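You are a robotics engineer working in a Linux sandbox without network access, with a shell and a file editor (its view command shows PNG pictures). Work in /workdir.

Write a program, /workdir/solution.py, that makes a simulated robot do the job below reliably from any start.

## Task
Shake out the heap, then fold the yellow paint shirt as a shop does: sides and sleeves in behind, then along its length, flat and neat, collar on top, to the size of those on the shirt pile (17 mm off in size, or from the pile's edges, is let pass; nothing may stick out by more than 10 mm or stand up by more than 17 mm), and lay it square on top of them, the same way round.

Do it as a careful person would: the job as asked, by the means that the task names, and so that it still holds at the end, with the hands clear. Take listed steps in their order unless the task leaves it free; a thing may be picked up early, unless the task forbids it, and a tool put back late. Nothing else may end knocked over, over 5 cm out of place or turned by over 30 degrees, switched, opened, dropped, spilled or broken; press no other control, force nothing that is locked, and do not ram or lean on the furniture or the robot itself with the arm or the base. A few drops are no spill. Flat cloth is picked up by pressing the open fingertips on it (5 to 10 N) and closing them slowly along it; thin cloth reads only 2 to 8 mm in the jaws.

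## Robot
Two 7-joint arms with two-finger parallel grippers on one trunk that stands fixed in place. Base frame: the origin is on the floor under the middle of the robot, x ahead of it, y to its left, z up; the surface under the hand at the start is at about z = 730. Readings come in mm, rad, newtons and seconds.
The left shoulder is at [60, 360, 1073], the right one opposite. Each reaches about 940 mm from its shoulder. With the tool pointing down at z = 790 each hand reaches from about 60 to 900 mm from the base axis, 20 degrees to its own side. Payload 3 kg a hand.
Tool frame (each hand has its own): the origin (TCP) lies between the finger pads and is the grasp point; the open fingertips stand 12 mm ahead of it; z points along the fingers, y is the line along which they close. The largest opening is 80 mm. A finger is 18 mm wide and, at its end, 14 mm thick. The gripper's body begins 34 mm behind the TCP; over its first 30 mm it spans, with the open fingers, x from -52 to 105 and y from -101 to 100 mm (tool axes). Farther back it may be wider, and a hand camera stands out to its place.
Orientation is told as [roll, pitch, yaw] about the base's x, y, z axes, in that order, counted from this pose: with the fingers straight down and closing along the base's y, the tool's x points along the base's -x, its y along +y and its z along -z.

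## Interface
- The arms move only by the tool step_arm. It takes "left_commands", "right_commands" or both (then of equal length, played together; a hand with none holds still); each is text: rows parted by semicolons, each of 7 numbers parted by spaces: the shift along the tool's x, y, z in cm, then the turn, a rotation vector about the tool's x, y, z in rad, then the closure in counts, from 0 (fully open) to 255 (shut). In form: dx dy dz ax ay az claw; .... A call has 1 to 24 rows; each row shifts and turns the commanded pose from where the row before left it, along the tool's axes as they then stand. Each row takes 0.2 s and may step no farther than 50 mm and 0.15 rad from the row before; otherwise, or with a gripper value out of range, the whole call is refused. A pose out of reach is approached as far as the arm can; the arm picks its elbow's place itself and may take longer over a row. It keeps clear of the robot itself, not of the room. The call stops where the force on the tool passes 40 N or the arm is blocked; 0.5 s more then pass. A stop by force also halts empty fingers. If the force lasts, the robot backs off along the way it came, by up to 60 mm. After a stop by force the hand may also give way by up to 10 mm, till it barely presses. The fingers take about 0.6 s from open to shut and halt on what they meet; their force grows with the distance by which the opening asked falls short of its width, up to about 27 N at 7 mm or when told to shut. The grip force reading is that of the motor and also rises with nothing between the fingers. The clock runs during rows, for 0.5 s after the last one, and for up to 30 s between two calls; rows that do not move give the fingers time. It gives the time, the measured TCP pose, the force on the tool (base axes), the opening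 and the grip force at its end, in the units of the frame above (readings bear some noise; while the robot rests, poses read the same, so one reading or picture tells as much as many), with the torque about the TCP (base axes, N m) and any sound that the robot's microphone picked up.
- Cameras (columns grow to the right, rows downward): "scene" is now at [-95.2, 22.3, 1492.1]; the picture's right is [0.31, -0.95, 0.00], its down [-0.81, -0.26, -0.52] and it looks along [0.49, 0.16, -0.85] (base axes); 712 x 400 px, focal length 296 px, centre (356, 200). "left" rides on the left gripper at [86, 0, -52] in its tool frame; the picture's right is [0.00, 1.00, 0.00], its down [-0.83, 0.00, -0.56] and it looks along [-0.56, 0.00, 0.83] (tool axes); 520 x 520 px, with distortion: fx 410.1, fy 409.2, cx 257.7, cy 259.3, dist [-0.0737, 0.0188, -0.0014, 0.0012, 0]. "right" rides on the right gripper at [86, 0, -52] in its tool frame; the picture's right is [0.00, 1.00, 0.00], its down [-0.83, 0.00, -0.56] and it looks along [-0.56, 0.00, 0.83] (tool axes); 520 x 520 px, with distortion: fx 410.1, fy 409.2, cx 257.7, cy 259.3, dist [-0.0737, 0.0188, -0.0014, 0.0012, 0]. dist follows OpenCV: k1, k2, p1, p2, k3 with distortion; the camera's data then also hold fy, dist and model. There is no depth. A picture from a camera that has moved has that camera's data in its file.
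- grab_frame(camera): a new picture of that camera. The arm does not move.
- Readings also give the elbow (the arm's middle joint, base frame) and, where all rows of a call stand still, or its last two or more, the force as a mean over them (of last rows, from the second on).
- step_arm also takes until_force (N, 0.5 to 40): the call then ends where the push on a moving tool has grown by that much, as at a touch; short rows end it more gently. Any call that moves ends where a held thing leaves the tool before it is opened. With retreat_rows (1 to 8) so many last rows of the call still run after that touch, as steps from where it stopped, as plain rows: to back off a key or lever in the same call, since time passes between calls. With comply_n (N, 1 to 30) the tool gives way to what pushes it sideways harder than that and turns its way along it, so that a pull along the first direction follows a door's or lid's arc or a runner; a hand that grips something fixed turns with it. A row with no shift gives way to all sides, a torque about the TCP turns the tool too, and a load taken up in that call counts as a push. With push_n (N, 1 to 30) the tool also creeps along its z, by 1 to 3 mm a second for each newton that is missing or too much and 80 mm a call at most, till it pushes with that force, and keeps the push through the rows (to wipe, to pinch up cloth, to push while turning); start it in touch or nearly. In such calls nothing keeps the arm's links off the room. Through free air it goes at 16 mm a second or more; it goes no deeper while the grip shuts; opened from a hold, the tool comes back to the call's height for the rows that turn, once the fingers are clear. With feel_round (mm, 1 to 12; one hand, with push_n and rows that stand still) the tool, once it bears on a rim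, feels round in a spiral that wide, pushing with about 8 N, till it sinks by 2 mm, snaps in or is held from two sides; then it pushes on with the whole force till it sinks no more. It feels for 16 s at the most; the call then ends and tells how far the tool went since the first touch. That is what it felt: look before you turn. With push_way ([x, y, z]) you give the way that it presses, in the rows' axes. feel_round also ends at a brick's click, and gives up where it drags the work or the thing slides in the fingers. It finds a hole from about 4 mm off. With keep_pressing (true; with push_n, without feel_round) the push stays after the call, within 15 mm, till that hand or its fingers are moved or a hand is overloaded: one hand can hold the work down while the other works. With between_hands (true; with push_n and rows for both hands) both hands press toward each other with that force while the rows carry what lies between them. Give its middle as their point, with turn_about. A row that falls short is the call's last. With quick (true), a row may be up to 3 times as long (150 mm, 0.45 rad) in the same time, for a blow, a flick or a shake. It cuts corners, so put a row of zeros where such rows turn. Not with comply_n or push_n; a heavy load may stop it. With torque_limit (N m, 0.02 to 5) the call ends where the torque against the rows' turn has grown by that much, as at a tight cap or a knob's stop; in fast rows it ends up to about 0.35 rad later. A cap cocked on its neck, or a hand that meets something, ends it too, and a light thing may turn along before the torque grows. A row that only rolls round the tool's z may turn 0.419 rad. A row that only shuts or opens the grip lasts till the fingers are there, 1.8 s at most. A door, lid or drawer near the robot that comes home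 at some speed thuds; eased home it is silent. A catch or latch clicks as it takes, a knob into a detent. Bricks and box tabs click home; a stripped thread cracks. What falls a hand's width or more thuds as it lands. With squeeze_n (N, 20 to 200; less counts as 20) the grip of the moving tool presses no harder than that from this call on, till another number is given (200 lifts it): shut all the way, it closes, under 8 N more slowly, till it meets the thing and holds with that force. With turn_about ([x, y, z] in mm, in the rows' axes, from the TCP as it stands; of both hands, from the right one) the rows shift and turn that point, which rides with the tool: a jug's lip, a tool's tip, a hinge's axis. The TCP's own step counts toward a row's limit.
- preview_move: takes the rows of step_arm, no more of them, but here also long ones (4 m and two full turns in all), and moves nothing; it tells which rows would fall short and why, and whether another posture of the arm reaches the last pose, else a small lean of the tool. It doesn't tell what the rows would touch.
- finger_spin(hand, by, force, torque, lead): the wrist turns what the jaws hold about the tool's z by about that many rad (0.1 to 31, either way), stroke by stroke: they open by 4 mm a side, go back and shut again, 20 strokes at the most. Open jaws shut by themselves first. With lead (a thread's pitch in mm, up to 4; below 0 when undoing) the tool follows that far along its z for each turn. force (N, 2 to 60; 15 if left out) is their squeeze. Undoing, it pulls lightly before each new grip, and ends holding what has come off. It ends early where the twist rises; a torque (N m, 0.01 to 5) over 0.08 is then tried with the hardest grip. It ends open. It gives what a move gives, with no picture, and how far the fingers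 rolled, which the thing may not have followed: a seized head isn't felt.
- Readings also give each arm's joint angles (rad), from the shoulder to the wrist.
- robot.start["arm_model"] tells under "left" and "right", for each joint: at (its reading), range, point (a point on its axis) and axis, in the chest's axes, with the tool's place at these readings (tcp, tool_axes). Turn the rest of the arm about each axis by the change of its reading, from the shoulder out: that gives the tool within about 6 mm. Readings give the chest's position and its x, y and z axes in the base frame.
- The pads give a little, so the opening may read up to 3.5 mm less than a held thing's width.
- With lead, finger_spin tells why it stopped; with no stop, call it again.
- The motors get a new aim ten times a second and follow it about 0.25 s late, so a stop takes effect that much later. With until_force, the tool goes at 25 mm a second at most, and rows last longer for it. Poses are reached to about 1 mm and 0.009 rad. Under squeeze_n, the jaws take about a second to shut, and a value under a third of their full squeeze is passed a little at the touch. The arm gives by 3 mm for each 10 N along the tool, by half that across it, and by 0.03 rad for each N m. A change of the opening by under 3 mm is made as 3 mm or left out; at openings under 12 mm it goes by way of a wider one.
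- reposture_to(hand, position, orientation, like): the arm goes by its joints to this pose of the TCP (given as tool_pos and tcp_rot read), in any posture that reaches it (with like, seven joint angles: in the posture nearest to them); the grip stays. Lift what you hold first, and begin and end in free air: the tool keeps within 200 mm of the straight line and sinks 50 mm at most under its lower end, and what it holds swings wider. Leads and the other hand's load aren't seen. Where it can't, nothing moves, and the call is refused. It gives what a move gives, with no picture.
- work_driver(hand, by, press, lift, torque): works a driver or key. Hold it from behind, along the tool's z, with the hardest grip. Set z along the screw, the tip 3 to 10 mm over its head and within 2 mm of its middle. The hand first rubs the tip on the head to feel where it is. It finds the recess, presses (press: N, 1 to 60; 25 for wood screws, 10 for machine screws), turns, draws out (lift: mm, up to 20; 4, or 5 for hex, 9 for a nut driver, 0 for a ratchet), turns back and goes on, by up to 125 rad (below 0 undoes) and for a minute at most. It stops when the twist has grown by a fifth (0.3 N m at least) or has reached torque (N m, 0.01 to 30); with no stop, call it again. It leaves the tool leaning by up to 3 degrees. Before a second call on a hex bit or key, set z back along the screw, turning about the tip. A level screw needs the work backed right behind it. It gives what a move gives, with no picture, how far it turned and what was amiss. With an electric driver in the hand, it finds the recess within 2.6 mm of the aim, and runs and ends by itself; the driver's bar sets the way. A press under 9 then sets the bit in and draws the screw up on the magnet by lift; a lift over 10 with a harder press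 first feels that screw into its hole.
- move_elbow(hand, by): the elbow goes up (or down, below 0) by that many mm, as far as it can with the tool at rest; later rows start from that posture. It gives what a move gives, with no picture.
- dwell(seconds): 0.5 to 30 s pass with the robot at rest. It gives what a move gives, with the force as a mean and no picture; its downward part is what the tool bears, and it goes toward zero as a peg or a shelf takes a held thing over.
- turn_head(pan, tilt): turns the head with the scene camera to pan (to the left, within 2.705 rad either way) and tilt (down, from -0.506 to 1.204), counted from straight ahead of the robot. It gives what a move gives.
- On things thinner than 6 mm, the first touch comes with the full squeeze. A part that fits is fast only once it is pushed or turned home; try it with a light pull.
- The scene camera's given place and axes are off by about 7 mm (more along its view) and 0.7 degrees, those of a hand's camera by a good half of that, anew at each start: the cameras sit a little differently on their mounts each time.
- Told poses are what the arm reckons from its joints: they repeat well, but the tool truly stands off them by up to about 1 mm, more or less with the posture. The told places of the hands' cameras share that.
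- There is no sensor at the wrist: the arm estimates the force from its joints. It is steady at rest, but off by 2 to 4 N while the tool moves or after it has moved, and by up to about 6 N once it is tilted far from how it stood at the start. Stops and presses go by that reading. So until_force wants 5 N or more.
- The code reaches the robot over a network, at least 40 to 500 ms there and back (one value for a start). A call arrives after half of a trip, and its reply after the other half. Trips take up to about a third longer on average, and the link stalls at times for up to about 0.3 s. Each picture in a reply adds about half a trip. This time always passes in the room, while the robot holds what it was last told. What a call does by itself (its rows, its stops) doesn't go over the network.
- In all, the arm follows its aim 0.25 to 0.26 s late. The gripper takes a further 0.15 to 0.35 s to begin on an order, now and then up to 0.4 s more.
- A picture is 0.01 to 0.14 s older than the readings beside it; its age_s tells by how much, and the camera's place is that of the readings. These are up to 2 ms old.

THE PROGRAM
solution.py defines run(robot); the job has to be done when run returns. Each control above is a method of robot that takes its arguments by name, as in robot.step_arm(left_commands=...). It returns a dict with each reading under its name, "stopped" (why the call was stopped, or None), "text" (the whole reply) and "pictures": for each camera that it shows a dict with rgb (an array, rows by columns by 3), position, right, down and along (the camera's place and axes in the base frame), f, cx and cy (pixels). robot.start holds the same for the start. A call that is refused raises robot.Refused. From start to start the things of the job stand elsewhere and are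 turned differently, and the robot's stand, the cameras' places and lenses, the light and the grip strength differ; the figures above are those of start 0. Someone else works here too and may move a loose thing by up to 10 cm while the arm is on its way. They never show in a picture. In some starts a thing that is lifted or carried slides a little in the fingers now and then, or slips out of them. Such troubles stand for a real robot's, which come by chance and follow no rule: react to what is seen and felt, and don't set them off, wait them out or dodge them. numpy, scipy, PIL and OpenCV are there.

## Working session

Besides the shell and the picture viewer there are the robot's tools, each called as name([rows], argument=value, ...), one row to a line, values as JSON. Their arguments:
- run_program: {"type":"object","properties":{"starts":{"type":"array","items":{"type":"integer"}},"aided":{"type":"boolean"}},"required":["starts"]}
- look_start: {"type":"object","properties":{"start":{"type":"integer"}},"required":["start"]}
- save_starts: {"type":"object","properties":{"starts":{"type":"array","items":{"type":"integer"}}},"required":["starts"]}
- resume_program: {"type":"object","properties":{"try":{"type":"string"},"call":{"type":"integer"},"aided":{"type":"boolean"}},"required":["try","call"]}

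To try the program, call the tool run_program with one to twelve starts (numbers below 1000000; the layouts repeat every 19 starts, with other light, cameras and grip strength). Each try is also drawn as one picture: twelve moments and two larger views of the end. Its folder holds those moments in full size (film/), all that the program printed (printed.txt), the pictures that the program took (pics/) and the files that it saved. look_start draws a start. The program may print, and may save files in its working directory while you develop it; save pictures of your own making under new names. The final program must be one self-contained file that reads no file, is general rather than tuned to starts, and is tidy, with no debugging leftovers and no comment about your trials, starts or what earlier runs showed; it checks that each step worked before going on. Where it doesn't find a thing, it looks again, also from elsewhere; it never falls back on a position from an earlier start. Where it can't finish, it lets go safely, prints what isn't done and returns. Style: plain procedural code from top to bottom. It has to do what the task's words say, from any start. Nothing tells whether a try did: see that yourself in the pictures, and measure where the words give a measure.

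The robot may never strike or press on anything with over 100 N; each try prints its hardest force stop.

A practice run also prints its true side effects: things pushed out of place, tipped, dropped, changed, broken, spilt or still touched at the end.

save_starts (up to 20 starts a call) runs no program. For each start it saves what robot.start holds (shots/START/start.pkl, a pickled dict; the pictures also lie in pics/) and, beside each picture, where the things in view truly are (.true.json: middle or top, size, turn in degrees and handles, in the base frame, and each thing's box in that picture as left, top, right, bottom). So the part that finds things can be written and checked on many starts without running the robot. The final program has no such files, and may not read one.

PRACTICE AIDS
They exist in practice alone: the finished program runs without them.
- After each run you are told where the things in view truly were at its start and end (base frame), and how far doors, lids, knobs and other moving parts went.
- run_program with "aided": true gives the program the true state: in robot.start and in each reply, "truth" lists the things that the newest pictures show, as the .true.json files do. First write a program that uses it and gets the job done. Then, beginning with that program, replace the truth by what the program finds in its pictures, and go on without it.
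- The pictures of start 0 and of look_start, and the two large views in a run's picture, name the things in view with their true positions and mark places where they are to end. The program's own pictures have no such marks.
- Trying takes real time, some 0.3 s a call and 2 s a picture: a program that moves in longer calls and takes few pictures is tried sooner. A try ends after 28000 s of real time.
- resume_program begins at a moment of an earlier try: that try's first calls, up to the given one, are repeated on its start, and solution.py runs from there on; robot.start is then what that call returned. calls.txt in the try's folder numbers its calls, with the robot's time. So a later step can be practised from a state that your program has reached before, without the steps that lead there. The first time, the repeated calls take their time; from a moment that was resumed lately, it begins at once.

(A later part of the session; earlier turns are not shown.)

```bash
cd /workdir && cat src/c_see.py src/d_look.py
```

```text
# ---------------------------------------------------------------- pictures

def on_plane(picture, pixels, z):
    """Where the rays through these pixels meet the level plane at z."""
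    lens = np.array([[picture['f'], 0, picture['cx']], [0, picture.get('fy', picture['f']), picture['cy']], [0, 0, 1]])
    flat = cv2.undistortPoints(np.asarray(pixels, float).reshape(-1, 1, 2), lens,
                               np.array(picture.get('dist', np.zeros(5)), float))[:, 0]
    rays = flat[:, :1] * picture['right'] + flat[:, 1:] * picture['down'] + picture['along']
    return (picture['position'] + rays * ((z - picture['position'][2]) / rays[:, 2:]))[:, :2]


def project(picture, points):
    """Pixels of points; those that the lens can't show get a pixel outside the picture."""
    local = (points - picture['position']) @ np.column_stack([picture['right'], picture['down'], picture['along']])
    depth = np.maximum(local[..., 2], 1e-3)
    x, y = local[..., 0] / depth, local[..., 1] / depth
    k1, k2, p1, p2, k3 = picture.get('dist', np.zeros(5))
    r2 = x * x + y * y
    radial = 1 + r2 * (k1 + r2 * (k2 + r2 * k3))
    column = (x * radial + 2 * p1 * x * y + p2 * (r2 + 2 * x * x)) * picture['f'] + picture['cx']
    row = (y * radial + p1 * (r2 + 2 * y * y) + 2 * p2 * x * y) * picture.get('fy', picture['f']) + picture['cy']
    return np.where((r2 < 3)[..., None], np.stack([column, row], -1), -9).astype(np.float32)


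def balanced(picture):
    """The picture's colours as fractions of the bare table's."""
    rgb = cv2.GaussianBlur(picture['rgb'].astype(np.float32), (0, 0), 0.7)
    sample = rgb[::4, ::4].reshape(-1, 3)
    pale = sample[np.ptp(sample, axis=1) < 0.35 * sample.max(1)]
    if len(pale) < 200:
        pale = sample
    return rgb / np.median(pale[pale[:, 2] >= np.median(pale[:, 2])], axis=0)


def clear_of_fingers(picture):
    """Mask of the pixels that the camera's own fingers don't cover."""
    clear = np.ones(picture['rgb'].shape[:2], np.uint8)
    if 'opening' in picture:
        half = picture['opening'] / 2
        for side in (1, -1):
            finger = np.array([(x, side * (half + y), z) for x, y, z in (
                (13, -4, 16), (13, 19, 16), (-13, -4, 16), (-13, 19, 16),
                (15, -4, -20), (15, 32, -20), (-15, -4, -20), (-15, 32, -20))])
            pixels = project(picture, picture['tool'][0] + finger @ picture['tool'][1].T)
            cv2.fillConvexPoly(clear, cv2.convexHull(pixels.astype(np.int32)), 0)
    return clear


def from_above(picture, corner, size, z):
    """The plane at z as a map of 1 mm cells (column x, row y, from corner), and which cells were seen."""
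    x, y = np.meshgrid(np.linspace(-2, size[0] + 1, size[0] // 4 + 2), np.linspace(-2, size[1] + 1, size[1] // 4 + 2))
    pixels = project(picture, np.dstack([x + corner[0], y + corner[1], np.full_like(x, z)]))
    column, row = np.meshgrid((np.arange(size[0]) + 2) / (x[0, 1] + 2), (np.arange(size[1]) + 2) / (y[1, 0] + 2))
    pixels = cv2.remap(pixels, column.astype(np.float32), row.astype(np.float32), cv2.INTER_LINEAR)
    seen = cv2.remap(clear_of_fingers(picture), pixels, None, cv2.INTER_NEAREST)
    seen = cv2.erode(seen, np.ones((9, 9), np.uint8)) > 0
    return cv2.remap(balanced(picture), pixels, None, cv2.INTER_LINEAR), seen


def is_yellow(colours):
    red, green, blue = np.moveaxis(colours, -1, 0)
    return (blue < 0.56 * red) & (green > 0.6 * red) & (green < 1.05 * red) & (red > 0.15)


def disc(diameter):
    return cv2.getStructuringElement(cv2.MORPH_ELLIPSE, (diameter, diameter))


def largest_patch(mask, clean=5):
    """The mask's largest patch, filled, and its outline; (zeros, None) if there is none."""
    mask = cv2.morphologyEx(mask.astype(np.uint8), cv2.MORPH_CLOSE, disc(clean))
    mask = cv2.morphologyEx(mask, cv2.MORPH_OPEN, disc(clean))
    outlines = cv2.findContours(mask, cv2.RETR_EXTERNAL, cv2.CHAIN_APPROX_NONE)[0]
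    patch = np.zeros_like(mask)
    if not outlines:
        return patch, None
    outline = max(outlines, key=cv2.contourArea)
    cv2.drawContours(patch, [outline], 0, 1, -1)
    return patch, outline[:, 0].astype(float)


def evenly(line, spacing=2.0):
    """A closed line, sampled at even steps."""
    line = np.vstack([line, line[:1]])
    run = np.concatenate([[0], np.cumsum(distance(line[1:], line[:-1]))])
    steps = np.arange(0, run[-1], spacing)
    return np.column_stack([np.interp(steps, run, line[:, 0]), np.interp(steps, run, line[:, 1])])


def map_cloth(pictures, middle, z, size=(760, 840)):
    """The yellow cloth's footprint: what all of the pictures agree on. None if there is no such cloth."""
    corner = np.round(np.subtract(middle, np.divide(size, 2)))
    maps = [from_above(picture, corner, size, z) for picture in pictures]
    seen = np.any([shown for _, shown in maps], axis=0)
    yellow = seen & np.all([is_yellow(colours) | ~shown for colours, shown in maps], axis=0)
    patch, outline = largest_patch(yellow)
    if patch.sum() < 5000:
        return None
    blots = cv2.morphologyEx(cv2.erode(patch, disc(13)) & ~yellow, cv2.MORPH_OPEN, disc(5))
    cut_off = np.sum((cv2.dilate(patch, disc(7)) > 0) & ~seen)
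    outline = evenly(cv2.approxPolyDP(outline.astype(np.float32), 1.0, True)[:, 0] + corner)
    return SimpleNamespace(corner=corner, level=z, maps=maps, seen=seen, patch=patch, outline=outline, whole=cut_off < 60,
                           area=int(patch.sum()), blots=int(blots.sum()),
                           middle=np.argwhere(patch).mean(0)[::-1] + corner)


# ---------------------------------------------------------------- reading the shirt

def outline_corners(outline):
    """Indices of the outline's outward corners."""
    before, after = outline - np.roll(outline, 16, 0), np.roll(outline, -16, 0) - outline
    bend = np.arctan2(before[:, 0] * after[:, 1] - before[:, 1] * after[:, 0], (before * after).sum(1))
    bend *= np.sign(bend.sum())
    nearby = np.max([np.roll(bend, k) for k in range(-15, 16)], axis=0)
    return np.flatnonzero((bend > 0.7) & (bend == nearby))


def stitch_depth(cloth, edge, inward):
    """How clearly a dark line runs along inside this stretch of the outline, as a hem's stitching does."""
    points = (edge[:, None] + np.arange(3, 27)[:, None] * inward - cloth.corner).astype(np.float32)
    best = 0.0
    for colours, shown in cloth.maps:
        valid = cv2.remap(shown.astype(np.uint8), points, None, cv2.INTER_NEAREST).all(1)
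        shade = np.log(cv2.remap(colours[..., 0], points, None, cv2.INTER_LINEAR)[valid] + 0.01)
        dips = np.minimum(shade[:, :-8], shade[:, 8:]) - shade[:, 4:-4]
        pieces = [dips[k:k + 15].mean(0).max() for k in range(0, len(dips) - 14, 15)]
        if len(pieces) >= 3:
            best = max(best, np.median(pieces))
    return best


def straight_edges(cloth):
    """Stretches of the outline that could be the hem, the likeliest first."""
    outline, edges = cloth.outline, []
    corners = outline_corners(outline)
    for first in corners:
        for last in corners:
            edge = np.roll(outline, -first, 0)[:(last - first) % len(outline) + 1]
            length = distance(edge[0], edge[-1])
            if not 1.4 * HEM_CORNER[1] < length < 2.2 * HEM_CORNER[1] or 2 * len(edge) > 1.25 * length:
                continue
            along, middle = unit(edge[-1] - edge[0]), (edge[0] + edge[-1]) / 2
            inward = left_of(along) * np.sign(left_of(along) @ (cloth.middle - middle))
            bulge = np.abs((edge - middle) @ inward).max()
            sides = unit(outline[first - 30] - edge[0]), unit(outline[(last + 30) % len(outline)] - edge[-1])
            skew = sum(np.arccos(np.clip(side @ inward, -1, 1)) for side in sides)
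            stitch = stitch_depth(cloth, edge[8:-8], inward)
            score = min(stitch, 0.06) / 0.03 - bulge / 25 - skew - abs(length - 2 * HEM_CORNER[1]) / 60
            edges.append(SimpleNamespace(ends=edge[[0, -1]], middle=middle, inward=inward, stitch=stitch, score=score))
    return sorted(edges, key=lambda edge: -edge.score)


def across_of(shirt):
    """The way across a shirt; it is the robot's left where the collar points at the robot."""
    return -left_of(shirt.axis)


def to_table(shirt, along, across):
    """The point that lies so far from the shirt's hem and so far across from its middle line."""
    return shirt.hem + np.multiply.outer(along, shirt.axis) + np.multiply.outer(across, across_of(shirt))


def to_shirt(shirt, points):
    return (points - shirt.hem) @ np.column_stack([shirt.axis, across_of(shirt)])


def fit_body(cloth, edge):
    """Lays the body's pattern on the outline, starting from this edge as the hem."""
    stretches = ((0, 0), HEM_CORNER), (HEM_CORNER, np.subtract(ARMPIT, (35, 0))), (SHOULDER_SEAM, COLLAR_TIP)
    half = np.vstack([np.linspace(a, b, int(distance(a, b) / 10)) for a, b in stretches])
    pattern = np.vstack([half, half * [1, -1]])
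    tree = cKDTree(cloth.outline)

    def placed(x):
        return SimpleNamespace(hem=x[:2], axis=np.array([np.cos(x[2] / 300), np.sin(x[2] / 300)]))

    def misses(x):
        return tree.query(to_table(placed(x), *pattern.T))[0]

    first = [*edge.middle, 300 * np.arctan2(edge.inward[1], edge.inward[0])]
    fit = least_squares(misses, first, loss='soft_l1', f_scale=4, diff_step=None, x_scale=10, max_nfev=40)
    shirt = placed(fit.x)
    shirt.miss, shirt.worst = np.mean(fit.fun), np.percentile(fit.fun, 95)
    return shirt


# ---------------------------------------------------------------- looking

def remounted(picture, offset):
    """The picture with its camera shifted and turned on its mount (turns in 1/500 rad)."""
    axes = np.column_stack([picture['right'], picture['down'], picture['along']])
    right, down, along = (axes @ turn(offset[3:] / 500)).T
    return {**picture, 'position': picture['position'] + axes @ offset[:3], 'right': right, 'down': down, 'along': along}


def picture_from(camera, reply=None):
    picture = (reply or call('grab_frame', camera=camera))['pictures'][camera]
    if camera in HANDS:
        picture = {**picture, 'tool': pose(camera), 'opening': now.reading[camera + '_width']}
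    return remounted(picture, now.mount.get(camera, np.zeros(6)))


def paint_spots(picture):
    """Pixels of the small dark spots on the bare table."""
    rgb = picture['rgb']
    ground = cv2.medianBlur(rgb, 31).astype(np.float32) + 4
    dark = (1 - (cv2.GaussianBlur(rgb.astype(np.float32), (0, 0), 1.0) + 4) / ground).max(2)
    grey = ground.mean(2)
    bare = (grey > 0.55 * np.percentile(grey, 70)) & (np.ptp(ground, axis=2) < 0.3 * grey)
    bare = cv2.erode(bare.astype(np.uint8), np.ones((25, 25), np.uint8), borderValue=0)
    count, labels, boxes, middles = cv2.connectedComponentsWithStats((dark > 0.13).astype(np.uint8))
    spots = []
    for label in range(1, count):
        x, y, wide, high, area = boxes[label]
        if 4 <= area <= 300 and max(wide, high) < 2.5 * min(wide, high) and bare[int(middles[label, 1]), int(middles[label, 0])]:
            weight = np.where(labels[y:y + high, x:x + wide] == label, dark[y:y + high, x:x + wide] - 0.1, 0)
            spots.append([x + np.average(np.arange(wide), weights=weight.sum(0)),
                          y + np.average(np.arange(high), weights=weight.sum(1))])
    return np.array(spots)


def calibrate():
    """Finds how the hand cameras sit on their mounts, from the table's spots seen in several poses."""
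    shots = [(hand, picture_from(hand, now.robot.start)) for hand in HANDS]
    for height, span, heading, lean in ((320, 420, 2.97, 0.0), (190, 400, 1.57, 0.1), (270, 330, 0.57, 0.2)):
        cameras = {hand: np.array([np.cos(heading), side * np.sin(heading)]) for hand, side in SIDE.items()}
        move({hand: (at_height((620, side * span / 2 - 50), height), facing(cameras[hand], lean * cameras[hand]))
              for hand, side in SIDE.items()})
        shots += [(hand, picture_from(hand)) for hand in HANDS]
    shots = [(HANDS.index(hand), picture, paint_spots(picture)) for hand, picture in shots]
    shots = [shot for shot in shots if len(shot[2])]

    def spots_on_table(x):
        return [on_plane(remounted(picture, x[6 * k:6 * k + 6]), spots, TABLE + x[12]) for k, picture, spots in shots]

    def misses(x):
        spots = spots_on_table(x)
        return np.concatenate([(spots[i][a] - spots[j][b]).ravel() for i, j, a, b in pairs] + [x[:12] / 4, x[12:]])

    offsets = np.zeros(13)
    for gate in (18, 8, 3):
        found, pairs = spots_on_table(offsets), []
        for i in range(len(found)):
            for j in range(i):
                gaps = distance(found[i][:, None], found[j])
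                a, b = np.arange(len(gaps)), gaps.argmin(1)
                same = (gaps[a, b] < gate) & (gaps.argmin(0)[b] == a)
                pairs.append((i, j, a[same], b[same]))
        offsets = least_squares(misses, offsets, loss='soft_l1', f_scale=gate / 6).x
    now.mount = {'left': offsets[:6], 'right': offsets[6:12]}


def hands_up(x=560.0, y=0.0):
    """Raises both hands over the work lane and shuts them."""
    goals = abreast(x, 420, 400, inward=-0.25)
    for hand in sorted(HANDS, key=lambda hand: SIDE[hand] * (now.aim[hand][0][1] - now.lane)):
        unwind(hand, goals[hand][0] + [0, y, 0], goals[hand][1])
    if any(now.opening.values()):
        set_opening(HANDS, 0)


def look(height=PLY):
    """The shirt's footprint, whose rim is about so high, seen from above with both hand cameras."""
    others = [(430, 0), (620, 0), (480, -170), (480, 60), (620, -170)]
    x, y = 560, 0
    for _ in range(7):
        hands_up(x, y)
        cloth = map_cloth([picture_from(hand) for hand in HANDS], (x, now.lane + y), TABLE + height)
        if cloth and cloth.whole:
            return cloth
        if cloth and distance(cloth.middle, (x, now.lane + y)) > 40:
            x, y = np.clip(cloth.middle - [0, now.lane], (400, -200), (620, 60))
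        elif others:
            x, y = others.pop(0)
    raise Setback('the yellow shirt is not in sight')


def survey(cloth, pile):
    """Finds the table's front edge, and a work lane that leaves room beside the pile and what stands on the left."""
    shade = np.max([np.where(shown, colours.min(2), 0) for colours, shown in cloth.maps], axis=0)
    dark = cloth.seen & (shade < 0.6) & (cv2.dilate(cloth.patch, disc(61)) == 0)
    off_table = np.flatnonzero(dark.sum(0) > 0.6 * cloth.seen.sum(0) + 10)
    off_table = off_table[off_table + cloth.corner[0] < cloth.middle[0]]
    edge = off_table.max() if len(off_table) else 0
    now.front = cloth.corner[0] + edge
    things = cv2.morphologyEx(dark[:, edge + 25:].astype(np.uint8), cv2.MORPH_OPEN, disc(11))
    ys = np.flatnonzero(things.sum(1) > 15) + cloth.corner[1]
    pile_edge = pile.middle[1] + np.abs(pile.axis[::-1]) @ (pile.length, pile.width) / 2
    now.lane = float(np.clip(min(ys[ys > 100].min(initial=400) - 270, max(pile_edge + 275, -50)), -70, 0))


def spot_pile():
    """Roughly where the pile is: a shirt-sized coloured patch, not yellow, amid bare table."""
    corner, size = np.array([200, -900]), (1000, 1500)
    for pan, tilt in ((-0.3, 0.85), (-0.7, 0.8), (0.1, 0.75), (-0.3, 1.05)):
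        call('turn_head', pan=pan, tilt=tilt)
        colours, seen = from_above(picture_from('scene'), corner, size, TABLE + 35)
        vivid = seen & (np.ptp(colours, axis=2) > 0.35 * colours.max(2)) & (colours.max(2) > 0.15) & ~is_yellow(colours)
        vivid = cv2.morphologyEx(vivid.astype(np.uint8), cv2.MORPH_OPEN, disc(15))
        count, labels, boxes, middles = cv2.connectedComponentsWithStats(vivid)
        for label in sorted(range(1, count), key=lambda label: -boxes[label, 4]):
            if 20000 < boxes[label, 4] < 90000:
                patch = (labels == label).astype(np.uint8)
                rim = cv2.dilate(patch, np.ones((101, 101))) > cv2.dilate(patch, np.ones((61, 61)))
                if np.mean(colours[rim].min(1) > 0.55) > 0.7:
                    return middles[label] + corner
    raise Setback('the shirt pile is not in sight')


def pile_pictures(middle):
    """Two pictures of this place from above, with the right hand's camera."""
    forward = np.clip((distance(middle, SHOULDER['right']) - 560) / 500, 0, 0.45)
    pictures = []
    for outward in np.interp(middle[1], (-420, -220), (0.35, 0.1)) + np.array([0, 0.45]):
        rotation = facing((0, -1), (forward, -outward))
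        camera = at_height(middle + [0, 45], 40) - 400 * rotation @ CAMERA_LOOKS
        move({'right': (camera - rotation @ CAMERA_AT, rotation, 0)})
        pictures.append(picture_from('right'))
    return pictures


def top_height(pictures, middle):
    """The height over the table at which the two pictures of this place agree best."""
    def agreement(height):
        details = []
        for picture in pictures:
            shade = np.log(from_above(picture, middle - 70, (140, 140), TABLE + height)[0] + 0.05)
            details.append(unit((shade - cv2.GaussianBlur(shade, (0, 0), 6)).ravel()))
        return details[0] @ details[1]

    rough = max(np.arange(10, 110, 5), key=agreement)
    return float(max(np.arange(rough - 4, rough + 5), key=agreement))


def box_round(outline, way):
    """The least rectangle round an outline; its axis is the side that points most nearly this way."""
    middle, sizes, degrees = cv2.minAreaRect(outline.astype(np.float32))
    side = np.array([np.cos(np.radians(degrees)), np.sin(np.radians(degrees))])
    choices = [(side, *sizes), (-side, *sizes), (left_of(side), *sizes[::-1]), (-left_of(side), *sizes[::-1])]
    axis, length, width = max(choices, key=lambda choice: choice[0] @ way if way is not None else choice[1])
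    return SimpleNamespace(middle=np.array(middle), axis=axis, length=length, width=width)


def read_pile(pictures, rough):
    """The top shirt's rectangle, with its axis toward the collar, and its height."""
    height = top_height(pictures, rough)
    corner = np.round(rough) - 220
    maps = [from_above(picture, corner, (440, 440), TABLE + height - 6) for picture in pictures]
    top = np.any([seen for _, seen in maps], axis=0)
    for colours, seen in maps:
        tint = colours / (colours.sum(2, keepdims=True) + 0.02)
        own = np.median(tint[170:270, 170:270], axis=(0, 1))
        top &= (distance(tint, own) < 0.5 * distance(own, 1 / 3)) | ~seen
    patch, outline = largest_patch(top, 7)
    if outline is None or not 20000 < patch.sum() < 80000:
        return None
    pile = box_round(outline + corner, None)
    pile.height = height
    # The collar's seams show as dark lines in the plain cloth.
    plain = cv2.erode(patch & top, disc(15)) > 0
    seams = np.mean([cv2.morphologyEx(cv2.GaussianBlur(np.log(colours.sum(2) + 0.05), (0, 0), 1), cv2.MORPH_BLACKHAT, disc(9))
                     for colours, _ in maps], axis=0)[plain]
    along = (np.argwhere(plain)[:, ::-1] + corner - pile.middle) @ pile.axis
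    ahead, behind = (np.mean(seams[way * along > 0.2 * pile.length] ** 2) for way in (1, -1))
    if behind > ahead:
        pile.axis = -pile.axis
    return pile if patch.sum() > 0.84 * pile.length * pile.width else None


def measure_pile(expected=None):
    """Measures the pile; where it isn't at the expected place, the head looks for it."""
    for _ in range(3):
        rough = spot_pile() if expected is None else expected
        pile = read_pile(pile_pictures(rough), rough)
        if pile:
            return pile
        expected = None
        hands_up()
    raise Setback('the shirt pile could not be measured')
```

```bash
cd /workdir && sed -n 1,330p src/e_job.py
```

```text
# ---------------------------------------------------------------- handling cloth

def check_hold(hands):
    if any(now.reading[hand + '_width'] < 1.0 for hand in hands):
        raise Setback('the fingers hold no cloth')


def check_unmoved(cloth, hand, point):
    """Compares the cloth round this point, seen from the hand above it, with the last look."""
    corner = np.round(point) - 50
    colours, seen = from_above(picture_from(hand), corner, (100, 100), cloth.level)
    before = cv2.getRectSubPix(cloth.patch * 255, (100, 100), tuple(corner - cloth.corner + 49.5)) > 127
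    if seen.sum() > 2000 and np.mean((is_yellow(colours) != before)[seen]) > 0.3:
        raise Setback('the shirt has been moved')


def over(spots, height, opening, step=45):
    """The waypoint that puts the fingertips so high over {hand: (point, rotation)}."""
    return {'step': step, **{hand: (*tips_at(point, height, rotation), opening) for hand, (point, rotation) in spots.items()}}


def pinch(cloth, spots, opening, thickness=PLY, via=()):
    """Presses the open fingertips on the cloth at {hand: (point, rotation)} and closes them."""
    def pressing(heights):
        return {'step': 5, **{hand: (*tips_at(point, heights[hand], rotation), opening) for hand, (point, rotation) in spots.items()}}

    move(*via, over(spots, 110, opening))
    for hand, (point, _) in spots.items():
        check_unmoved(cloth, hand, point)
    heights, lowest = dict.fromkeys(spots, thickness - PRESS), min(thickness - PRESS - 0.7, 0.8)
    attempt(move, over(spots, thickness + 25, opening), over(spots, thickness + 8, opening, 18), pressing(heights))
    for _ in range(4):
        give = {hand: pose(hand)[0][2] - now.aim[hand][0][2] for hand in spots}
        wrong = [hand for hand in spots if give[hand] > PRESS + 1.3 or (give[hand] < PRESS - 1.0 and heights[hand] > lowest)]
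        if not wrong:
            break
        heights.update({hand: max(heights[hand] + give[hand] - PRESS, lowest) for hand in wrong})
        move(pressing(heights))
    if not attempt(set_opening, spots, 0):      # a fingertip has caught on the table; the hands have given way since
        move(shifted(spots, [0, 0, 0.5]))
        set_opening(spots, 0)
    check_hold(spots)


def let_go(way, opening):
    """Lets the held edge fall flat and draws the hands off along this way and upward."""
    check_hold(HANDS)
    set_opening(HANDS, opening)
    move(shifted(HANDS, [*(25 * way), 15], step=15), shifted(HANDS, [*(25 * way), 80]))


def turn_over(ends, slack):
    """Carries what the hands hold to {hand: pose}, over an arc that is so much lower than a half circle."""
    starts = {hand: now.aim[hand] for hand in ends}
    longest = max(distance(starts[hand][0], ends[hand][0]) for hand in ends)
    paths = {hand: [] for hand in ends}
    for angle in np.linspace(0, np.pi, max(8, int(longest / 24)) + 1)[1:]:
        part = (1 - np.cos(angle)) / 2
        for hand, (goal, rotation) in ends.items():
            start = starts[hand][0]
            rise = ((distance(start[:2], goal[:2]) - (goal - start)[2]) / 2 - slack) * np.sin(angle)
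            swing = Rotation.from_matrix(rotation @ starts[hand][1].T).as_rotvec()
            paths[hand].append((start + (goal - start) * part + [0, 0, rise], turn(swing * part) @ starts[hand][1], 0))
    play(paths)


def slide(strokes, via=()):
    """Sets the shut fingertips on the cloth and draws it over the table through a list of {hand: (point, rotation)}."""
    move(*via, over(strokes[0], 100, 0), over(strokes[0], 16, 0))
    attempt(move, *[over(spots, TOUCH, 0, 10) for spots in strokes])
    move(shifted(HANDS, [0, 0, 100]))


def apart(spots):
    """The waypoint from which hands that work one behind the other come in, each from its own side."""
    return {hand: (at_height((np.clip(point[0], 460, 720), now.lane + 125 * SIDE[hand]), 200), facing((1, 0)))
            for hand, (point, _) in spots.items()}


# ---------------------------------------------------------------- shaking out

def share_out(points):
    """Gives each hand one of two points: the one on its side, or the far one to the arm that is nearer."""
    a, b = points
    far_side = np.clip((a[1] + b[1]) / 400, -0.5, 0.5)
    return dict(zip(HANDS, (a, b) if (a - b) @ [far_side, 1] > 0 else (b, a)))


def tip_spots(cloth):
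    """Where to pinch the two tips of the cloth that lie farthest apart."""
    outline = cloth.outline[::2]
    gaps = distance(outline[:, None], outline)
    tips = share_out(outline[list(np.unravel_index(gaps.argmax(), gaps.shape))])
    cells = np.argwhere(cloth.patch)[::5, ::-1] + cloth.corner
    spots = {}
    for hand, side in SIDE.items():
        outward = unit(tips[hand] - cells[distance(cells, tips[hand]) < 45].mean(0))
        camera = unit(outward + side * unit(tips['left'] - tips['right']))
        point = tips[hand] - 34 * outward
        spots[hand] = point, facing(camera, reach_lean(hand, point, left_of(camera)))
    return spots


def hem_spots(cloth, hem):
    """Where to pinch the hem near its two ends."""
    ends = share_out(hem.ends)
    spots = {}
    for hand, side in SIDE.items():
        camera = side * unit(ends['left'] - ends['right'])
        point = ends[hand] - 18 * camera
        near = cloth.outline[(np.abs((cloth.outline - point) @ camera) < 5) & (distance(cloth.outline, point) < 50)]
        if len(near):
            point = point + hem.inward * np.min((near - point) @ hem.inward)
        point = point + hem.inward * (LAY_BITE - LAY_OPENING / 2)
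        spots[hand] = point, facing(camera, reach_lean(hand, point, left_of(camera)))
    return spots


def shake(hands):
    play({hand: [(now.aim[hand][0] + stroke, now.aim[hand][1], 0) for stroke in SHAKE] for hand in hands}, quick=True)


def shake_and_lay():
    """Lifts what both hands hold, draws it taut, shakes it and lays it out away from the robot."""
    span = distance(now.aim['left'][0], now.aim['right'][0])
    move(shifted(HANDS, [15, 0, 80]), abreast(400, 470, max(span - 10, 150)))
    check_hold(HANDS)
    move({'step': 10, **abreast(400, 470, 470)}, until_force=6)
    check_hold(HANDS)
    span = distance(pose('left')[0], pose('right')[0]) - SLACK
    move(abreast(400, 470, span))
    shake(HANDS)
    end = max(690, now.front + 425)
    spare = REACH - distance((end, abs(now.lane) - span / 2), SHOULDER['right'])
    lean = np.clip(spare / WRIST, 0, LAY_LEAN)
    move(abreast(end - 435, 440, span), {'step': 35, **abreast(end - 35, 85, span, -0.8 * lean)},
         {'step': 20, **abreast(end, 60, span, -lean)})
    check_hold(HANDS)
    set_opening(HANDS, 40)
    off = min(25, 8 + 50 * lean)
    move({'step': 15, **abreast(end + off, 75, span, 0.005 * off - lean)}, abreast(end + off, 150, span))


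def trail_out(cloth, hand):
    """Lets the shirt hang from one tip and draws it out over the table, so that a free corner or sleeve trails behind."""
    side = SIDE[hand]
    near, far = np.array([max(330, now.front + 100), now.lane - 110 * side]), np.array([max(710, now.front + 440), now.lane + 225 * side])
    rotation = facing((0, side))
    park(OTHER[hand])
    pinch(cloth, {hand: tip_spots(cloth)[hand]}, TIP_OPENING, thickness=3 * PLY)
    move(shifted([hand], [0, 0, 120]), {hand: (at_height((500, now.lane + 60 * side), 490), rotation)})
    shake([hand])
    move({hand: (at_height((500, now.lane), 520),)}, {hand: (at_height(near, 500),)}, {'step': 30, hand: (at_height(far, 45),)})
    check_hold([hand])
    set_opening([hand], 40)
    move(shifted([hand], [0, 0, 120]))


def turn_round(cloth, hem, angle):
    """Turns the spread shirt on the table by about this angle, and leaves its hem within easy reach."""
    middle, to_hem = cloth.middle, turned(hem.middle - cloth.middle, angle)
    steps = int(abs(angle) / 1.2) + 1
    swing = angle / steps * (1.15 if steps > 1 else 1.05)
    for step in range(steps):
        goal, strokes = np.array([now.front + 320, now.lane - 50]), []
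        if step == steps - 1:
            goal = np.array([np.clip(goal[0], now.front + 90 - to_hem[0], 725 - to_hem[0]), now.lane - 20])
        for part in np.linspace(0, 1, 7):
            across = turned((0, 1), (part - 0.5) * swing)
            strokes.append({hand: (middle + part * (goal - middle) + 105 * side * across, facing(side * across, -0.1 * side * across))
                            for hand, side in SIDE.items()})
        slide(strokes)
        middle = goal


def read_shirt():
    """Looks at the shirt; gives the look, its likeliest hem and its place, or None for those that don't show."""
    cloth = look()
    edges = straight_edges(cloth)
    if not edges or edges[0].score < HEM_SCORE:
        return cloth, None, None
    shirt = fit_body(cloth, edges[0])
    flat = shirt.miss < FLAT[0] and shirt.worst < FLAT[1] and shirt.axis[0] < -0.97 and cloth.blots < BLOTS
    return cloth, edges[0], shirt if flat else None


def lay_by_hem(cloth, hem):
    """Lays the shirt out by its hem, or first turns it so that it will come to lie on its front."""
    # Laid out by its hem, the shirt turns over if the hem lay nearest, and stays as it is otherwise.
    angle = angle_between(hem.inward, (1 if cloth.blots > BLOTS else -1, 0))
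    spots = hem_spots(cloth, hem)
    if abs(angle) > 0.9 or not within_reach(spots):
        turn_round(cloth, hem, angle)
    else:
        pinch(cloth, spots, LAY_OPENING, thickness=PLY if hem.stitch > 0.05 else 2 * PLY)
        shake_and_lay()


def lay_by_tips(cloth):
    """Lays the shirt out by two tips. From the second time on it is first trailed out by each, since a pinch keeps folds in."""
    now.shakes += 1
    if now.shakes > SHAKES:
        raise Setback('the shirt does not lie flat')
    if now.shakes > 1:
        left_first = within_reach({'left': tip_spots(cloth)['left']})
        for hand in HANDS if left_first else HANDS[::-1]:
            trail_out(cloth, hand)
            cloth = look()
    pinch(cloth, tip_spots(cloth), TIP_OPENING, thickness=3 * PLY)
    shake_and_lay()


def spread_out():
    """Shakes and lays the shirt until it lies flat on its front, collar toward the robot."""
    hem_rounds = 0
    while True:
        cloth, hem, shirt = read_shirt()
        if shirt:
            return shirt
        if hem and hem_rounds < HEM_ROUNDS:
            hem_rounds += 1
            lay_by_hem(cloth, hem)
        else:
            hem_rounds = 0
            lay_by_tips(cloth)


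def in_file(shirt, far_hand, points, leans=(0, 0)):
    """Spots for both hands on one side of the shirt, near the hem and near the sleeve, with the fingertips leaned outward.

    The near hand ducks under the other arm as far as either of them reaches across.
    """
    outward, near_hand = SIDE[far_hand] * across_of(shirt), OTHER[far_hand]
    far_lean = reach_lean(far_hand, points[0] - leans[0] * WRIST * outward, outward)
    crossing = max((distance(points[1], SHOULDER[near_hand]) - 520) / 100, (distance(points[0], SHOULDER[far_hand]) - 740) / 50)
    duck = DUCK * np.clip(crossing, 0, 1)
    return {far_hand: (points[0], facing(-shirt.axis, far_lean + leans[0] * outward)),
            near_hand: (points[1], facing(-shirt.axis, -duck * shirt.axis + leans[1] * outward))}


def draw_out_sleeves(shirt):
    """Slides the shirt to the right and back, so that the table rolls out the sleeve that trails."""
    for hand, sleeve, middle_line in (('right', 135, now.lane - SHUFFLE), ('left', 185, now.lane + 5)):
        goal = SimpleNamespace(hem=np.array([max(HEM_X, now.front + 410), middle_line]), axis=np.array([-1.0, 0]))
        marks = np.array([70, 305]), SIDE[hand] * np.array([125, sleeve])
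        strokes = [in_file(place, hand, to_table(place, *marks), (0.15, 0.15)) for place in (shirt, goal)]
        slide(strokes, via=[apart(strokes[0])])
        move(apart(strokes[1]))
        if hand == 'right':
            shirt = fit_body(look(), SimpleNamespace(middle=goal.hem, inward=goal.axis))


# ---------------------------------------------------------------- folding

def reach_across(cloth, shirt, along, side):
    """How far the cloth reaches to this side of the shirt's middle line, so far from the hem."""
    points = to_shirt(shirt, cloth.outline)
    near = side * points[np.abs(points[:, 0] - along) < 9, 1]
    if not np.any(near > 0):
        raise Setback('the shirt has shifted')
    return np.median(near[near > near.max() - 15])


def sleeve_tip(cloth, shirt, side):
    """How far from the hem the sleeve on this side reaches out farthest."""
    alongs = np.arange(290, 345, 5)
    return alongs[np.argmax([reach_across(cloth, shirt, along, side) for along in alongs])]


def fold_side(cloth, shirt, hand, creases):
    """Folds this hand's side and sleeve over the back, to lie so far from the middle line at the hem and at the sleeve."""
    side = SIDE[hand]
    alongs = np.array([CORNER_STATION, sleeve_tip(cloth, shirt, side)])
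    held = np.array([reach_across(cloth, shirt, along, side) for along in alongs]) - SIDE_BITE
    flaps = held - creases
    # Closing, the fingers draw the whole shirt outward by half of their opening.
    starts = to_table(shirt, alongs, side * (held + SIDE_OPENING / 2))
    ends = to_table(shirt, alongs, side * (creases - flaps + SIDE_OPENING / 2 - SIDE_OVERRUN))
    spots = in_file(shirt, hand, starts)
    pinch(cloth, spots, SIDE_OPENING, via=[apart(spots)])
    turn_over({name: tips_at(point, height, rotation)
               for (name, (point, rotation)), height in zip(in_file(shirt, hand, ends, SIDE_LEAN).items(), SIDE_HEIGHTS)}, SIDE_SLACK)
    let_go(-side * across_of(shirt), 34)
    move(apart(spots))


def fold_first_side(widths):
    """Folds in the left side of the flat shirt; gives the place where the shirt lay."""
    cloth, _, shirt = read_shirt()
    if not shirt:
        raise Setback('the shirt does not lie flat')
    fold_side(cloth, shirt, 'left', widths / 2)
    return shirt


def fold_second_side(shirt, widths):
    """Checks the first fold, and folds in the right side to these widths at the hem and at the sleeves."""
    cloth = look(2 * PLY)
    folded = np.array([reach_across(cloth, shirt, along, 1) for along in (CORNER_STATION, 320)])
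    left_over = folded[0] + reach_across(cloth, shirt, CORNER_STATION, -1) - HEM_CORNER[1]
    if abs(left_over - widths[0] / 2) > SIDE_MISS + 4 or abs(np.diff(folded - widths / 2)) > 2 * SIDE_MISS:
        raise Setback('the first side did not fold in straight')
    fold_side(cloth, shirt, 'right', widths - folded)


def fold_length(axis, width, length):
    """Checks the sides, and folds the hem up over the back, to lie on its middle."""
    cloth = look(2 * PLY)
    strip = box_round(cloth.outline, axis)
    if abs(strip.width - width) > SIDE_MISS or abs(strip.length - COLLAR_TIP[0]) > 2 * LENGTH_MISS:
        raise Setback('the sides did not fold in to the width of the pile')
    strip.hem, across = strip.middle - strip.axis * strip.length / 2, across_of(strip)
    left, right = (reach_across(cloth, strip, HEM_BITE, side) for side in (1, -1))
    half_span, points = max(left + right - 28, HEM_SPAN) / 2, to_shirt(strip, cloth.outline)
    spots, ends = {}, {}
    for hand, side in SIDE.items():
        line = (left - right) / 2 + side * half_span
        held = points[np.abs(points[:, 1] - line) < 8, 0].min() + HEM_BITE
        start = to_table(strip, held - HEM_OPENING / 2, line)
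        inward = np.clip((distance(start, SHOULDER[hand]) - 700) / 250, HEM_INWARD, 0.34)
        spots[hand] = start, facing(side * across, -side * inward * across)
        end = to_table(strip, 2 * (strip.length - length) - held - HEM_OPENING / 2 - HEM_LOSS, side * half_span)
        ends[hand] = tips_at(end, HEM_HEIGHT, facing(side * across, -HEM_LEAN * strip.axis - side * HEM_INWARD * across))
    pinch(cloth, spots, HEM_OPENING, thickness=2 * PLY)
    turn_over(ends, HEM_SLACK)
    let_go(strip.axis, 40)


def fold_shirt():
    """Shakes out and folds the shirt; gives the packet's rectangle."""
```

```bash
cd /workdir && sed -n 331,645p src/e_job.py
```

```text
    width, length = now.pile.width - NARROW, now.pile.length - SHORT
    widths = np.array([width - TAPER, width])
    draw_out_sleeves(spread_out())
    shirt = insist(2, fold_first_side, widths)
    insist(2, fold_second_side, shirt, widths)
    insist(2, fold_length, shirt.axis, width, length)
    packet = box_round(look(3 * PLY).outline, shirt.axis)
    if abs(packet.length - length) > LENGTH_MISS or abs(packet.width - width) > SIDE_MISS + 4:
        raise Setback('the shirt did not fold to the size of the pile')
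    return packet


# ---------------------------------------------------------------- moving the pile

def along_arc(pile, run, bend):
    """The pile after it has slid so far to its left (to its right below 0), turning by so much for each mm."""
    swing = abs(run) * bend
    chord = run * np.sinc(swing / 2 / np.pi) * turned(left_of(pile.axis), swing / 2)
    return SimpleNamespace(**{**vars(pile), 'middle': pile.middle + chord, 'axis': turned(pile.axis, swing)})


def push_point(pile, run, bend, gap=0.0):
    """Where the fingertips bear on the pile's side to drive it along such an arc."""
    offset = np.clip(np.sign(run) * bend * GYRATION ** 2, *PUSH_OFFSETS)
    return pile.middle - np.sign(run) * left_of(pile.axis) * (pile.width / 2 + PUSHER + gap) + offset * pile.axis


def push_tilt(run):
    """On the way back the pushing hand leans clear of the shirt on top."""
    return PUSH_TILT if run < 0 else 0.0


def overreach(hand, pile, run, bend):
    """The forward lean that this hand needs to push the pile."""
    wrist = push_point(pile, run, bend) + np.sin(push_tilt(run)) * WRIST * left_of(pile.axis)
    return max(distance(wrist, SHOULDER[hand]) - REACH + 45 * push_tilt(run), 0) / (0.8 * WRIST)


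def plan_route(pile, side, misses):
    """Two arcs (run, bend) toward this side that keep the right hand within reach and the misses of the end small."""
    def arcs(x):
        return [(side * x[0], x[1] / 1e4), (side * x[2], x[3] / 1e4)]

    def cost(x):
        place, strain = pile, []
        for run, bend in arcs(x):
            strain += [overreach('right', along_arc(place, part * run, bend), run, bend) - 0.15 for part in (0, 0.5, 1)]
            place = along_arc(place, run, bend)
        return [*misses(place), *np.maximum(strain, 0) / 0.025, *(x / [500, 100, 500, 100])]

    fits = [least_squares(cost, [run, bend, run, -bend], bounds=([1, -65] * 2, [400, 65] * 2))
            for run in (100, 200) for bend in (-45, -15, 15, 45)]
    return arcs(min(fits, key=lambda fit: fit.cost).x)


def push_pile(hand, arcs):
    """Pushes the pile along the arcs with the open fingertips, low against the bottom shirt."""
    def behind(place, gap=0.0, rise=0.0, step=8):
        lean, across = np.clip(overreach(hand, place, run, bend) - nearer / WRIST, 0, 0.25), left_of(place.axis)
        point = push_point(place, run, bend, gap) - nearer * place.axis
        height = low + 35 * lean + rise
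        return {'step': step, hand: (*tips_at(point, height, facing(-across, lean * place.axis - push_tilt(run) * across)), opening)}

    opening = 80 if arcs[0][0] < 0 or overreach(hand, now.pile, *arcs[0]) < 0.08 else 56
    low = PUSH_LOW if arcs[0][0] < 0 else 4
    for number, (run, bend) in enumerate(arcs):
        places = [along_arc(now.pile, part * run, bend) for part in np.linspace(0, 1, int(abs(run) / 15) + 2)]
        # Tilted fingers ride up on the pile unless both are low; so the hand pushes nearer to the robot rather than lean.
        room = (push_point(now.pile, run, bend) - now.pile.middle) @ now.pile.axis - PUSH_OFFSETS[0] if run < 0 else 0
        nearer = min(WRIST * max(overreach(hand, place, run, bend) for place in places), room)
        if number == 0:
            move(behind(now.pile, 20, 130, 45), behind(now.pile, 20, 25, 45))
            now.home = now.home or now.pile
        move(behind(now.pile, 14, step=15))
        for _ in range(3):
            through = attempt(move, *[behind(place) for place in places])
            places = places[np.argmin([distance(behind(place)[hand][0], pose(hand)[0]) for place in places]):]
            now.pile = places[-1 if through else 0]
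            if through:
                break
            # The fingertips have ridden up on the cloth, or else caught on the table.
            low += -1 if pose(hand)[0][2] > behind(now.pile)[hand][0][2] + 3 else 1.2
        move(behind(now.pile, 14, step=15))
    move(behind(now.pile, 22, 130, 45))


def berth_misses(pile, packet):
    """How badly a place suits the pile: both hands must reach all over it, and it must leave the packet free."""
    across = left_of(pile.axis)
    extent = sum(np.abs(box.axis) * box.length + np.abs(left_of(box.axis)) * box.width for box in (pile, packet)) / 2
    gaps = (pile.middle - packet.middle) * [1, -1] - extent
    overs = [distance(pile.middle + 128 * pile.axis + 65 * across, SHOULDER['left']) - 870,
             465 - distance(pile.middle - 82 * pile.axis - 65 * across, SHOULDER['right']),
             distance(pile.middle + 195 * across, SHOULDER['right']) - 795,
             np.min([55, 22] - gaps)]
    return [*np.maximum(overs, 0) / 8, pile.axis[1] / 0.2]


def home_misses(pile):
    return [*(pile.middle - now.home.middle) / 5, angle_between(pile.axis, now.home.axis) / 0.06]


def park(hand):
    unwind(hand, at_height(PARKING[hand], 400), facing((0, SIDE[hand])))


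def fetch_pile(packet):
    """Slides the pile to where both hands reach it, and measures it there."""
    park('left')
    for pushes, leeway in enumerate((2.5, 3, 5, 7)):
        now.pile = measure_pile(now.pile.middle)
        if np.max(np.abs(berth_misses(now.pile, packet))) < leeway:
            return
        if pushes < 3:
            push_pile('right', plan_route(now.pile, 1, lambda place: berth_misses(place, packet)))
    raise Setback('the pile did not follow the push')


def track_pile():
    """Measures the pile anew, by the yellow shirt where that covers it."""
    park('left')
    pictures = pile_pictures(now.pile.middle)
    cloth = map_on_pile(pictures)
    if cloth:
        box = box_round(cloth.outline, now.pile.axis)
        now.pile = SimpleNamespace(**{**vars(now.pile), 'middle': box.middle, 'axis': box.axis})
    else:
        now.pile = read_pile(pictures, now.pile.middle) or measure_pile()


def return_pile():
    """Slides the pile back to where it stood; the left hand begins where the right one doesn't reach."""
    if not now.home:
        return
    for _ in range(4):
        track_pile()
        if distance(now.pile.middle, now.home.middle) < 35 and now.pile.axis @ now.home.axis > np.cos(0.4):
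            return
        park('right')
        if overreach('right', now.pile, -1, 0) > 0.1 and now.pile.middle[1] > HANDOVER + 35:
            push_pile('left', [(HANDOVER - now.pile.middle[1], 0)])
        else:
            push_pile('right', plan_route(now.pile, -1, home_misses))
    raise Setback('the pile is not back in its place')


# ---------------------------------------------------------------- stacking

def side_by_side(point, axis, lean, aside=END_INWARD):
    """Spots for both hands on the packet's fold, whose middle is at this point; both lean aside for the left one's reach."""
    across = left_of(axis)
    return {hand: (point + side * END_SPAN / 2 * across, facing(side * across, lean * axis - (aside + side * END_INWARD) * across))
            for hand, side in SIDE.items()}


def pick_up(cloth, packet, base):
    """Takes the packet, which lies so high over the table, by its fold and lifts it until it hangs."""
    ahead, hang = packet.axis * np.sign(packet.axis[0]), packet.length - END_BITE
    fold = packet.middle - packet.axis * (packet.length / 2 - END_BITE + END_OPENING / 2)
    pinch(cloth, side_by_side(fold, ahead, 0, 0), END_OPENING, thickness=base + 4 * PLY)
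    move(*[over(side_by_side(fold + packet.axis * hang * (1 - np.cos(angle)), ahead, 0.2 * angle, 0), base + 10 + hang * np.sin(angle), 0)
           for angle in np.linspace(0, 1.3, 11)[1:]],
         over(side_by_side(fold + packet.axis * hang * 0.8, ahead, 0.3, 0), hang + now.pile.height + 45, 0, 25))
    check_hold(HANDS)


def lay_on(length, shift):
    """Lays the hanging packet on the pile, collar end first and front on top, shifted (along, across) by so much."""
    axis, across = now.pile.axis, left_of(now.pile.axis)
    hang, top = length - END_BITE, now.pile.height + PILE_LOFT
    end = now.pile.middle + axis * (END_REST - now.pile.length / 2 + shift[0]) + across * shift[1]
    start = end + axis * (hang + OVER)
    lean = np.clip((distance(start + END_SPAN / 2 * across, SHOULDER['left']) - 820) / 130, END_LEAN, 0.9)
    move(over(side_by_side(start, axis, lean), top + hang + 35, 0, 30))
    check_hold(HANDS)
    move(over(side_by_side(start, axis, lean), top + hang + 8, 0, 15),
         over(side_by_side(end + 25 * axis, axis, END_LEAN), top + END_CLEAR + 18, 0, 20),
         over(side_by_side(end, axis, END_LEAN), top + END_CLEAR, 0, 12))
    check_hold(HANDS)
    set_opening(HANDS, END_SLIT)
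    move(shifted(HANDS, [*(-END_SWEEP * axis), 0], step=12),
         over(side_by_side(end - (END_SWEEP + 10) * axis, axis, -0.1), top + 110, END_SLIT))


def transfer(packet):
    """Turns the packet over from the table onto the pile, unless it lies there already."""
    cloth = look(3 * PLY)
    found = box_round(cloth.outline, packet.axis)
    if distance(found.middle, now.pile.middle) < 100:
        return
    if max(abs(found.length - packet.length), abs(found.width - packet.width)) > 20 or found.axis @ packet.axis < 0.8:
        raise Setback('the folded shirt has come undone')
    pick_up(cloth, found, 0)
    lay_on(found.length + STRETCH, DRIFT)
    inspect()


def map_on_pile(pictures):
    """The footprint of the yellow shirt if it lies on the pile, else None."""
    cloth = map_cloth(pictures, now.pile.middle, TABLE + now.pile.height + PILE_LOFT + 10, (440, 440))
    return cloth if cloth and distance(cloth.middle, now.pile.middle) < 110 else None


def inspect():
    """Looks at the shirt on the pile; gives the look and how far its edges stand out: (collar, left), (fold, right)."""
    park('left')
    cloth = map_on_pile(pile_pictures(now.pile.middle))
    if not cloth:
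        raise Setback('the shirt does not lie on the pile')
    points = (cloth.outline - now.pile.middle) @ np.column_stack([now.pile.axis, left_of(now.pile.axis)])
    return cloth, np.array([points.max(0), -points.min(0)]) - np.array([now.pile.length, now.pile.width]) / 2 - PILE_RIM


def lies_square(overhangs):
    return -EDGE_MISS < overhangs.min() and overhangs.max() < STICK_OUT


def tuck_in():
    """Nudges both sides of the shirt in to the pile's edges, wherever it stands out over them."""
    axis, across = now.pile.axis, left_of(now.pile.axis)
    points = (inspect()[0].outline - now.pile.middle) @ np.column_stack([axis, across])
    edge = now.pile.width / 2 + PILE_RIM

    def beside(along, gaps, height, step):
        spots = {}
        for (hand, side), gap in zip(SIDE.items(), gaps):
            outward = now.pile.middle + along * axis + side * edge * across - SHOULDER[hand]
            lean = unit(outward) * max(np.linalg.norm(outward) - 745, 0) / WRIST
            spots[hand] = now.pile.middle + along * axis + side * (edge + 9 + gap) * across, facing(side * across, lean)
        return over(spots, now.pile.height + height, TUCK_OPENING, step)

    overhangs = {along: (points[np.abs(points[:, 0] - along) < 25, 1:] * [1, -1]).max(0, initial=0) - edge for along in TUCKS}
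    stations = [along for along in TUCKS if overhangs[along].max() > 4]
    if not stations:
        return
    hands_up()
    move(beside(stations[0], (34, 34), 100, 45))
    for along in stations:
        # The cloth springs back, so the fingers rise over the pile's rim and go on a little.
        move(beside(along, (34, 34), -1, 25), beside(along, (2, 2), -1, 8), beside(along, (2, 2), PILE_LOFT + 2, 6),
             beside(along, -np.clip(overhangs[along], -2, TUCK_DEPTH), PILE_LOFT + 2, 4), beside(along, (34, 34), PILE_LOFT + 2, 12))
    move(beside(stations[-1], (34, 34), 130, 45))


def pat_flat():
    """Presses the shirt down at a few places, above all where the sleeves lie."""
    axis, across, top = now.pile.axis, left_of(now.pile.axis), now.pile.height + PILE_LOFT
    rotation = facing(-across, 0.2 * across)
    park('left')
    for along, aside in PATS:
        spot = {'right': (now.pile.middle + along * axis + aside * across, rotation)}
        move({'right': (at_height(now.aim['right'][0], max(now.aim['right'][0][2] - TABLE, top + 62)),)}, over(spot, top + 50, 44))
        move(over(spot, top + 2, 44, 5), until_force=12)
    move(shifted(['right'], [0, 0, 120]))


# ---------------------------------------------------------------- the job

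def withdraw():
    """Sets down what the hands hold, lets go of it and raises them."""
    middle = np.mean([now.aim[hand][0] for hand in HANDS], axis=0)
    if any(now.opening[hand] == 0 and now.reading[hand + '_width'] >= 1.0 for hand in HANDS) and middle[2] > TABLE + 160:
        clear = np.array([max(470, now.front + 140), now.lane, middle[2]])
        attempt(move, shifted(HANDS, clear - middle), shifted(HANDS, at_height(clear, 110) - middle, step=25))
    attempt(set_opening, HANDS, 40)
    for hand in HANDS:
        if now.aim[hand][0][2] < TABLE + 200:
            attempt(move, shifted([hand], -60 * now.aim[hand][1][:, 2] + [0, 0, 30], step=20))
    attempt(hands_up)


def insist(tries, step, *arguments):
    """Runs a step; after a setback the hands withdraw, and it is begun anew."""
    for left in reversed(range(tries)):
        try:
            return step(*arguments)
        except Setback:
            withdraw()
            if not left:
                raise


def get_bearings():
    calibrate()
    cloth = look()
    now.pile = measure_pile()
    survey(cloth, now.pile)


def fold_and_stack():
    insist(2, return_pile)      # in case that an earlier round has left it out of place
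    packet = insist(3, fold_shirt)
    insist(2, fetch_pile, packet)
    insist(3, transfer, packet)


def do_job():
    insist(2, get_bearings)
    insist(2, fold_and_stack)
    pat_flat()
    attempt(insist, 1, tuck_in)
    if not lies_square(inspect()[1]):
        raise Setback('the shirt does not lie square on the pile')


def run(robot):
    now.robot, now.reading, now.mount, now.lane, now.front, now.home = robot, robot.start, {}, -40.0, 300.0, None
    now.shakes = 0
    now.aim = {hand: pose(hand) for hand in HANDS}
    now.opening = dict.fromkeys(HANDS, 80)
    for tries, step in ((1, do_job), (2, return_pile)):
        try:
            insist(tries, step)
        except Setback as setback:
            print('Not done:', setback)
```

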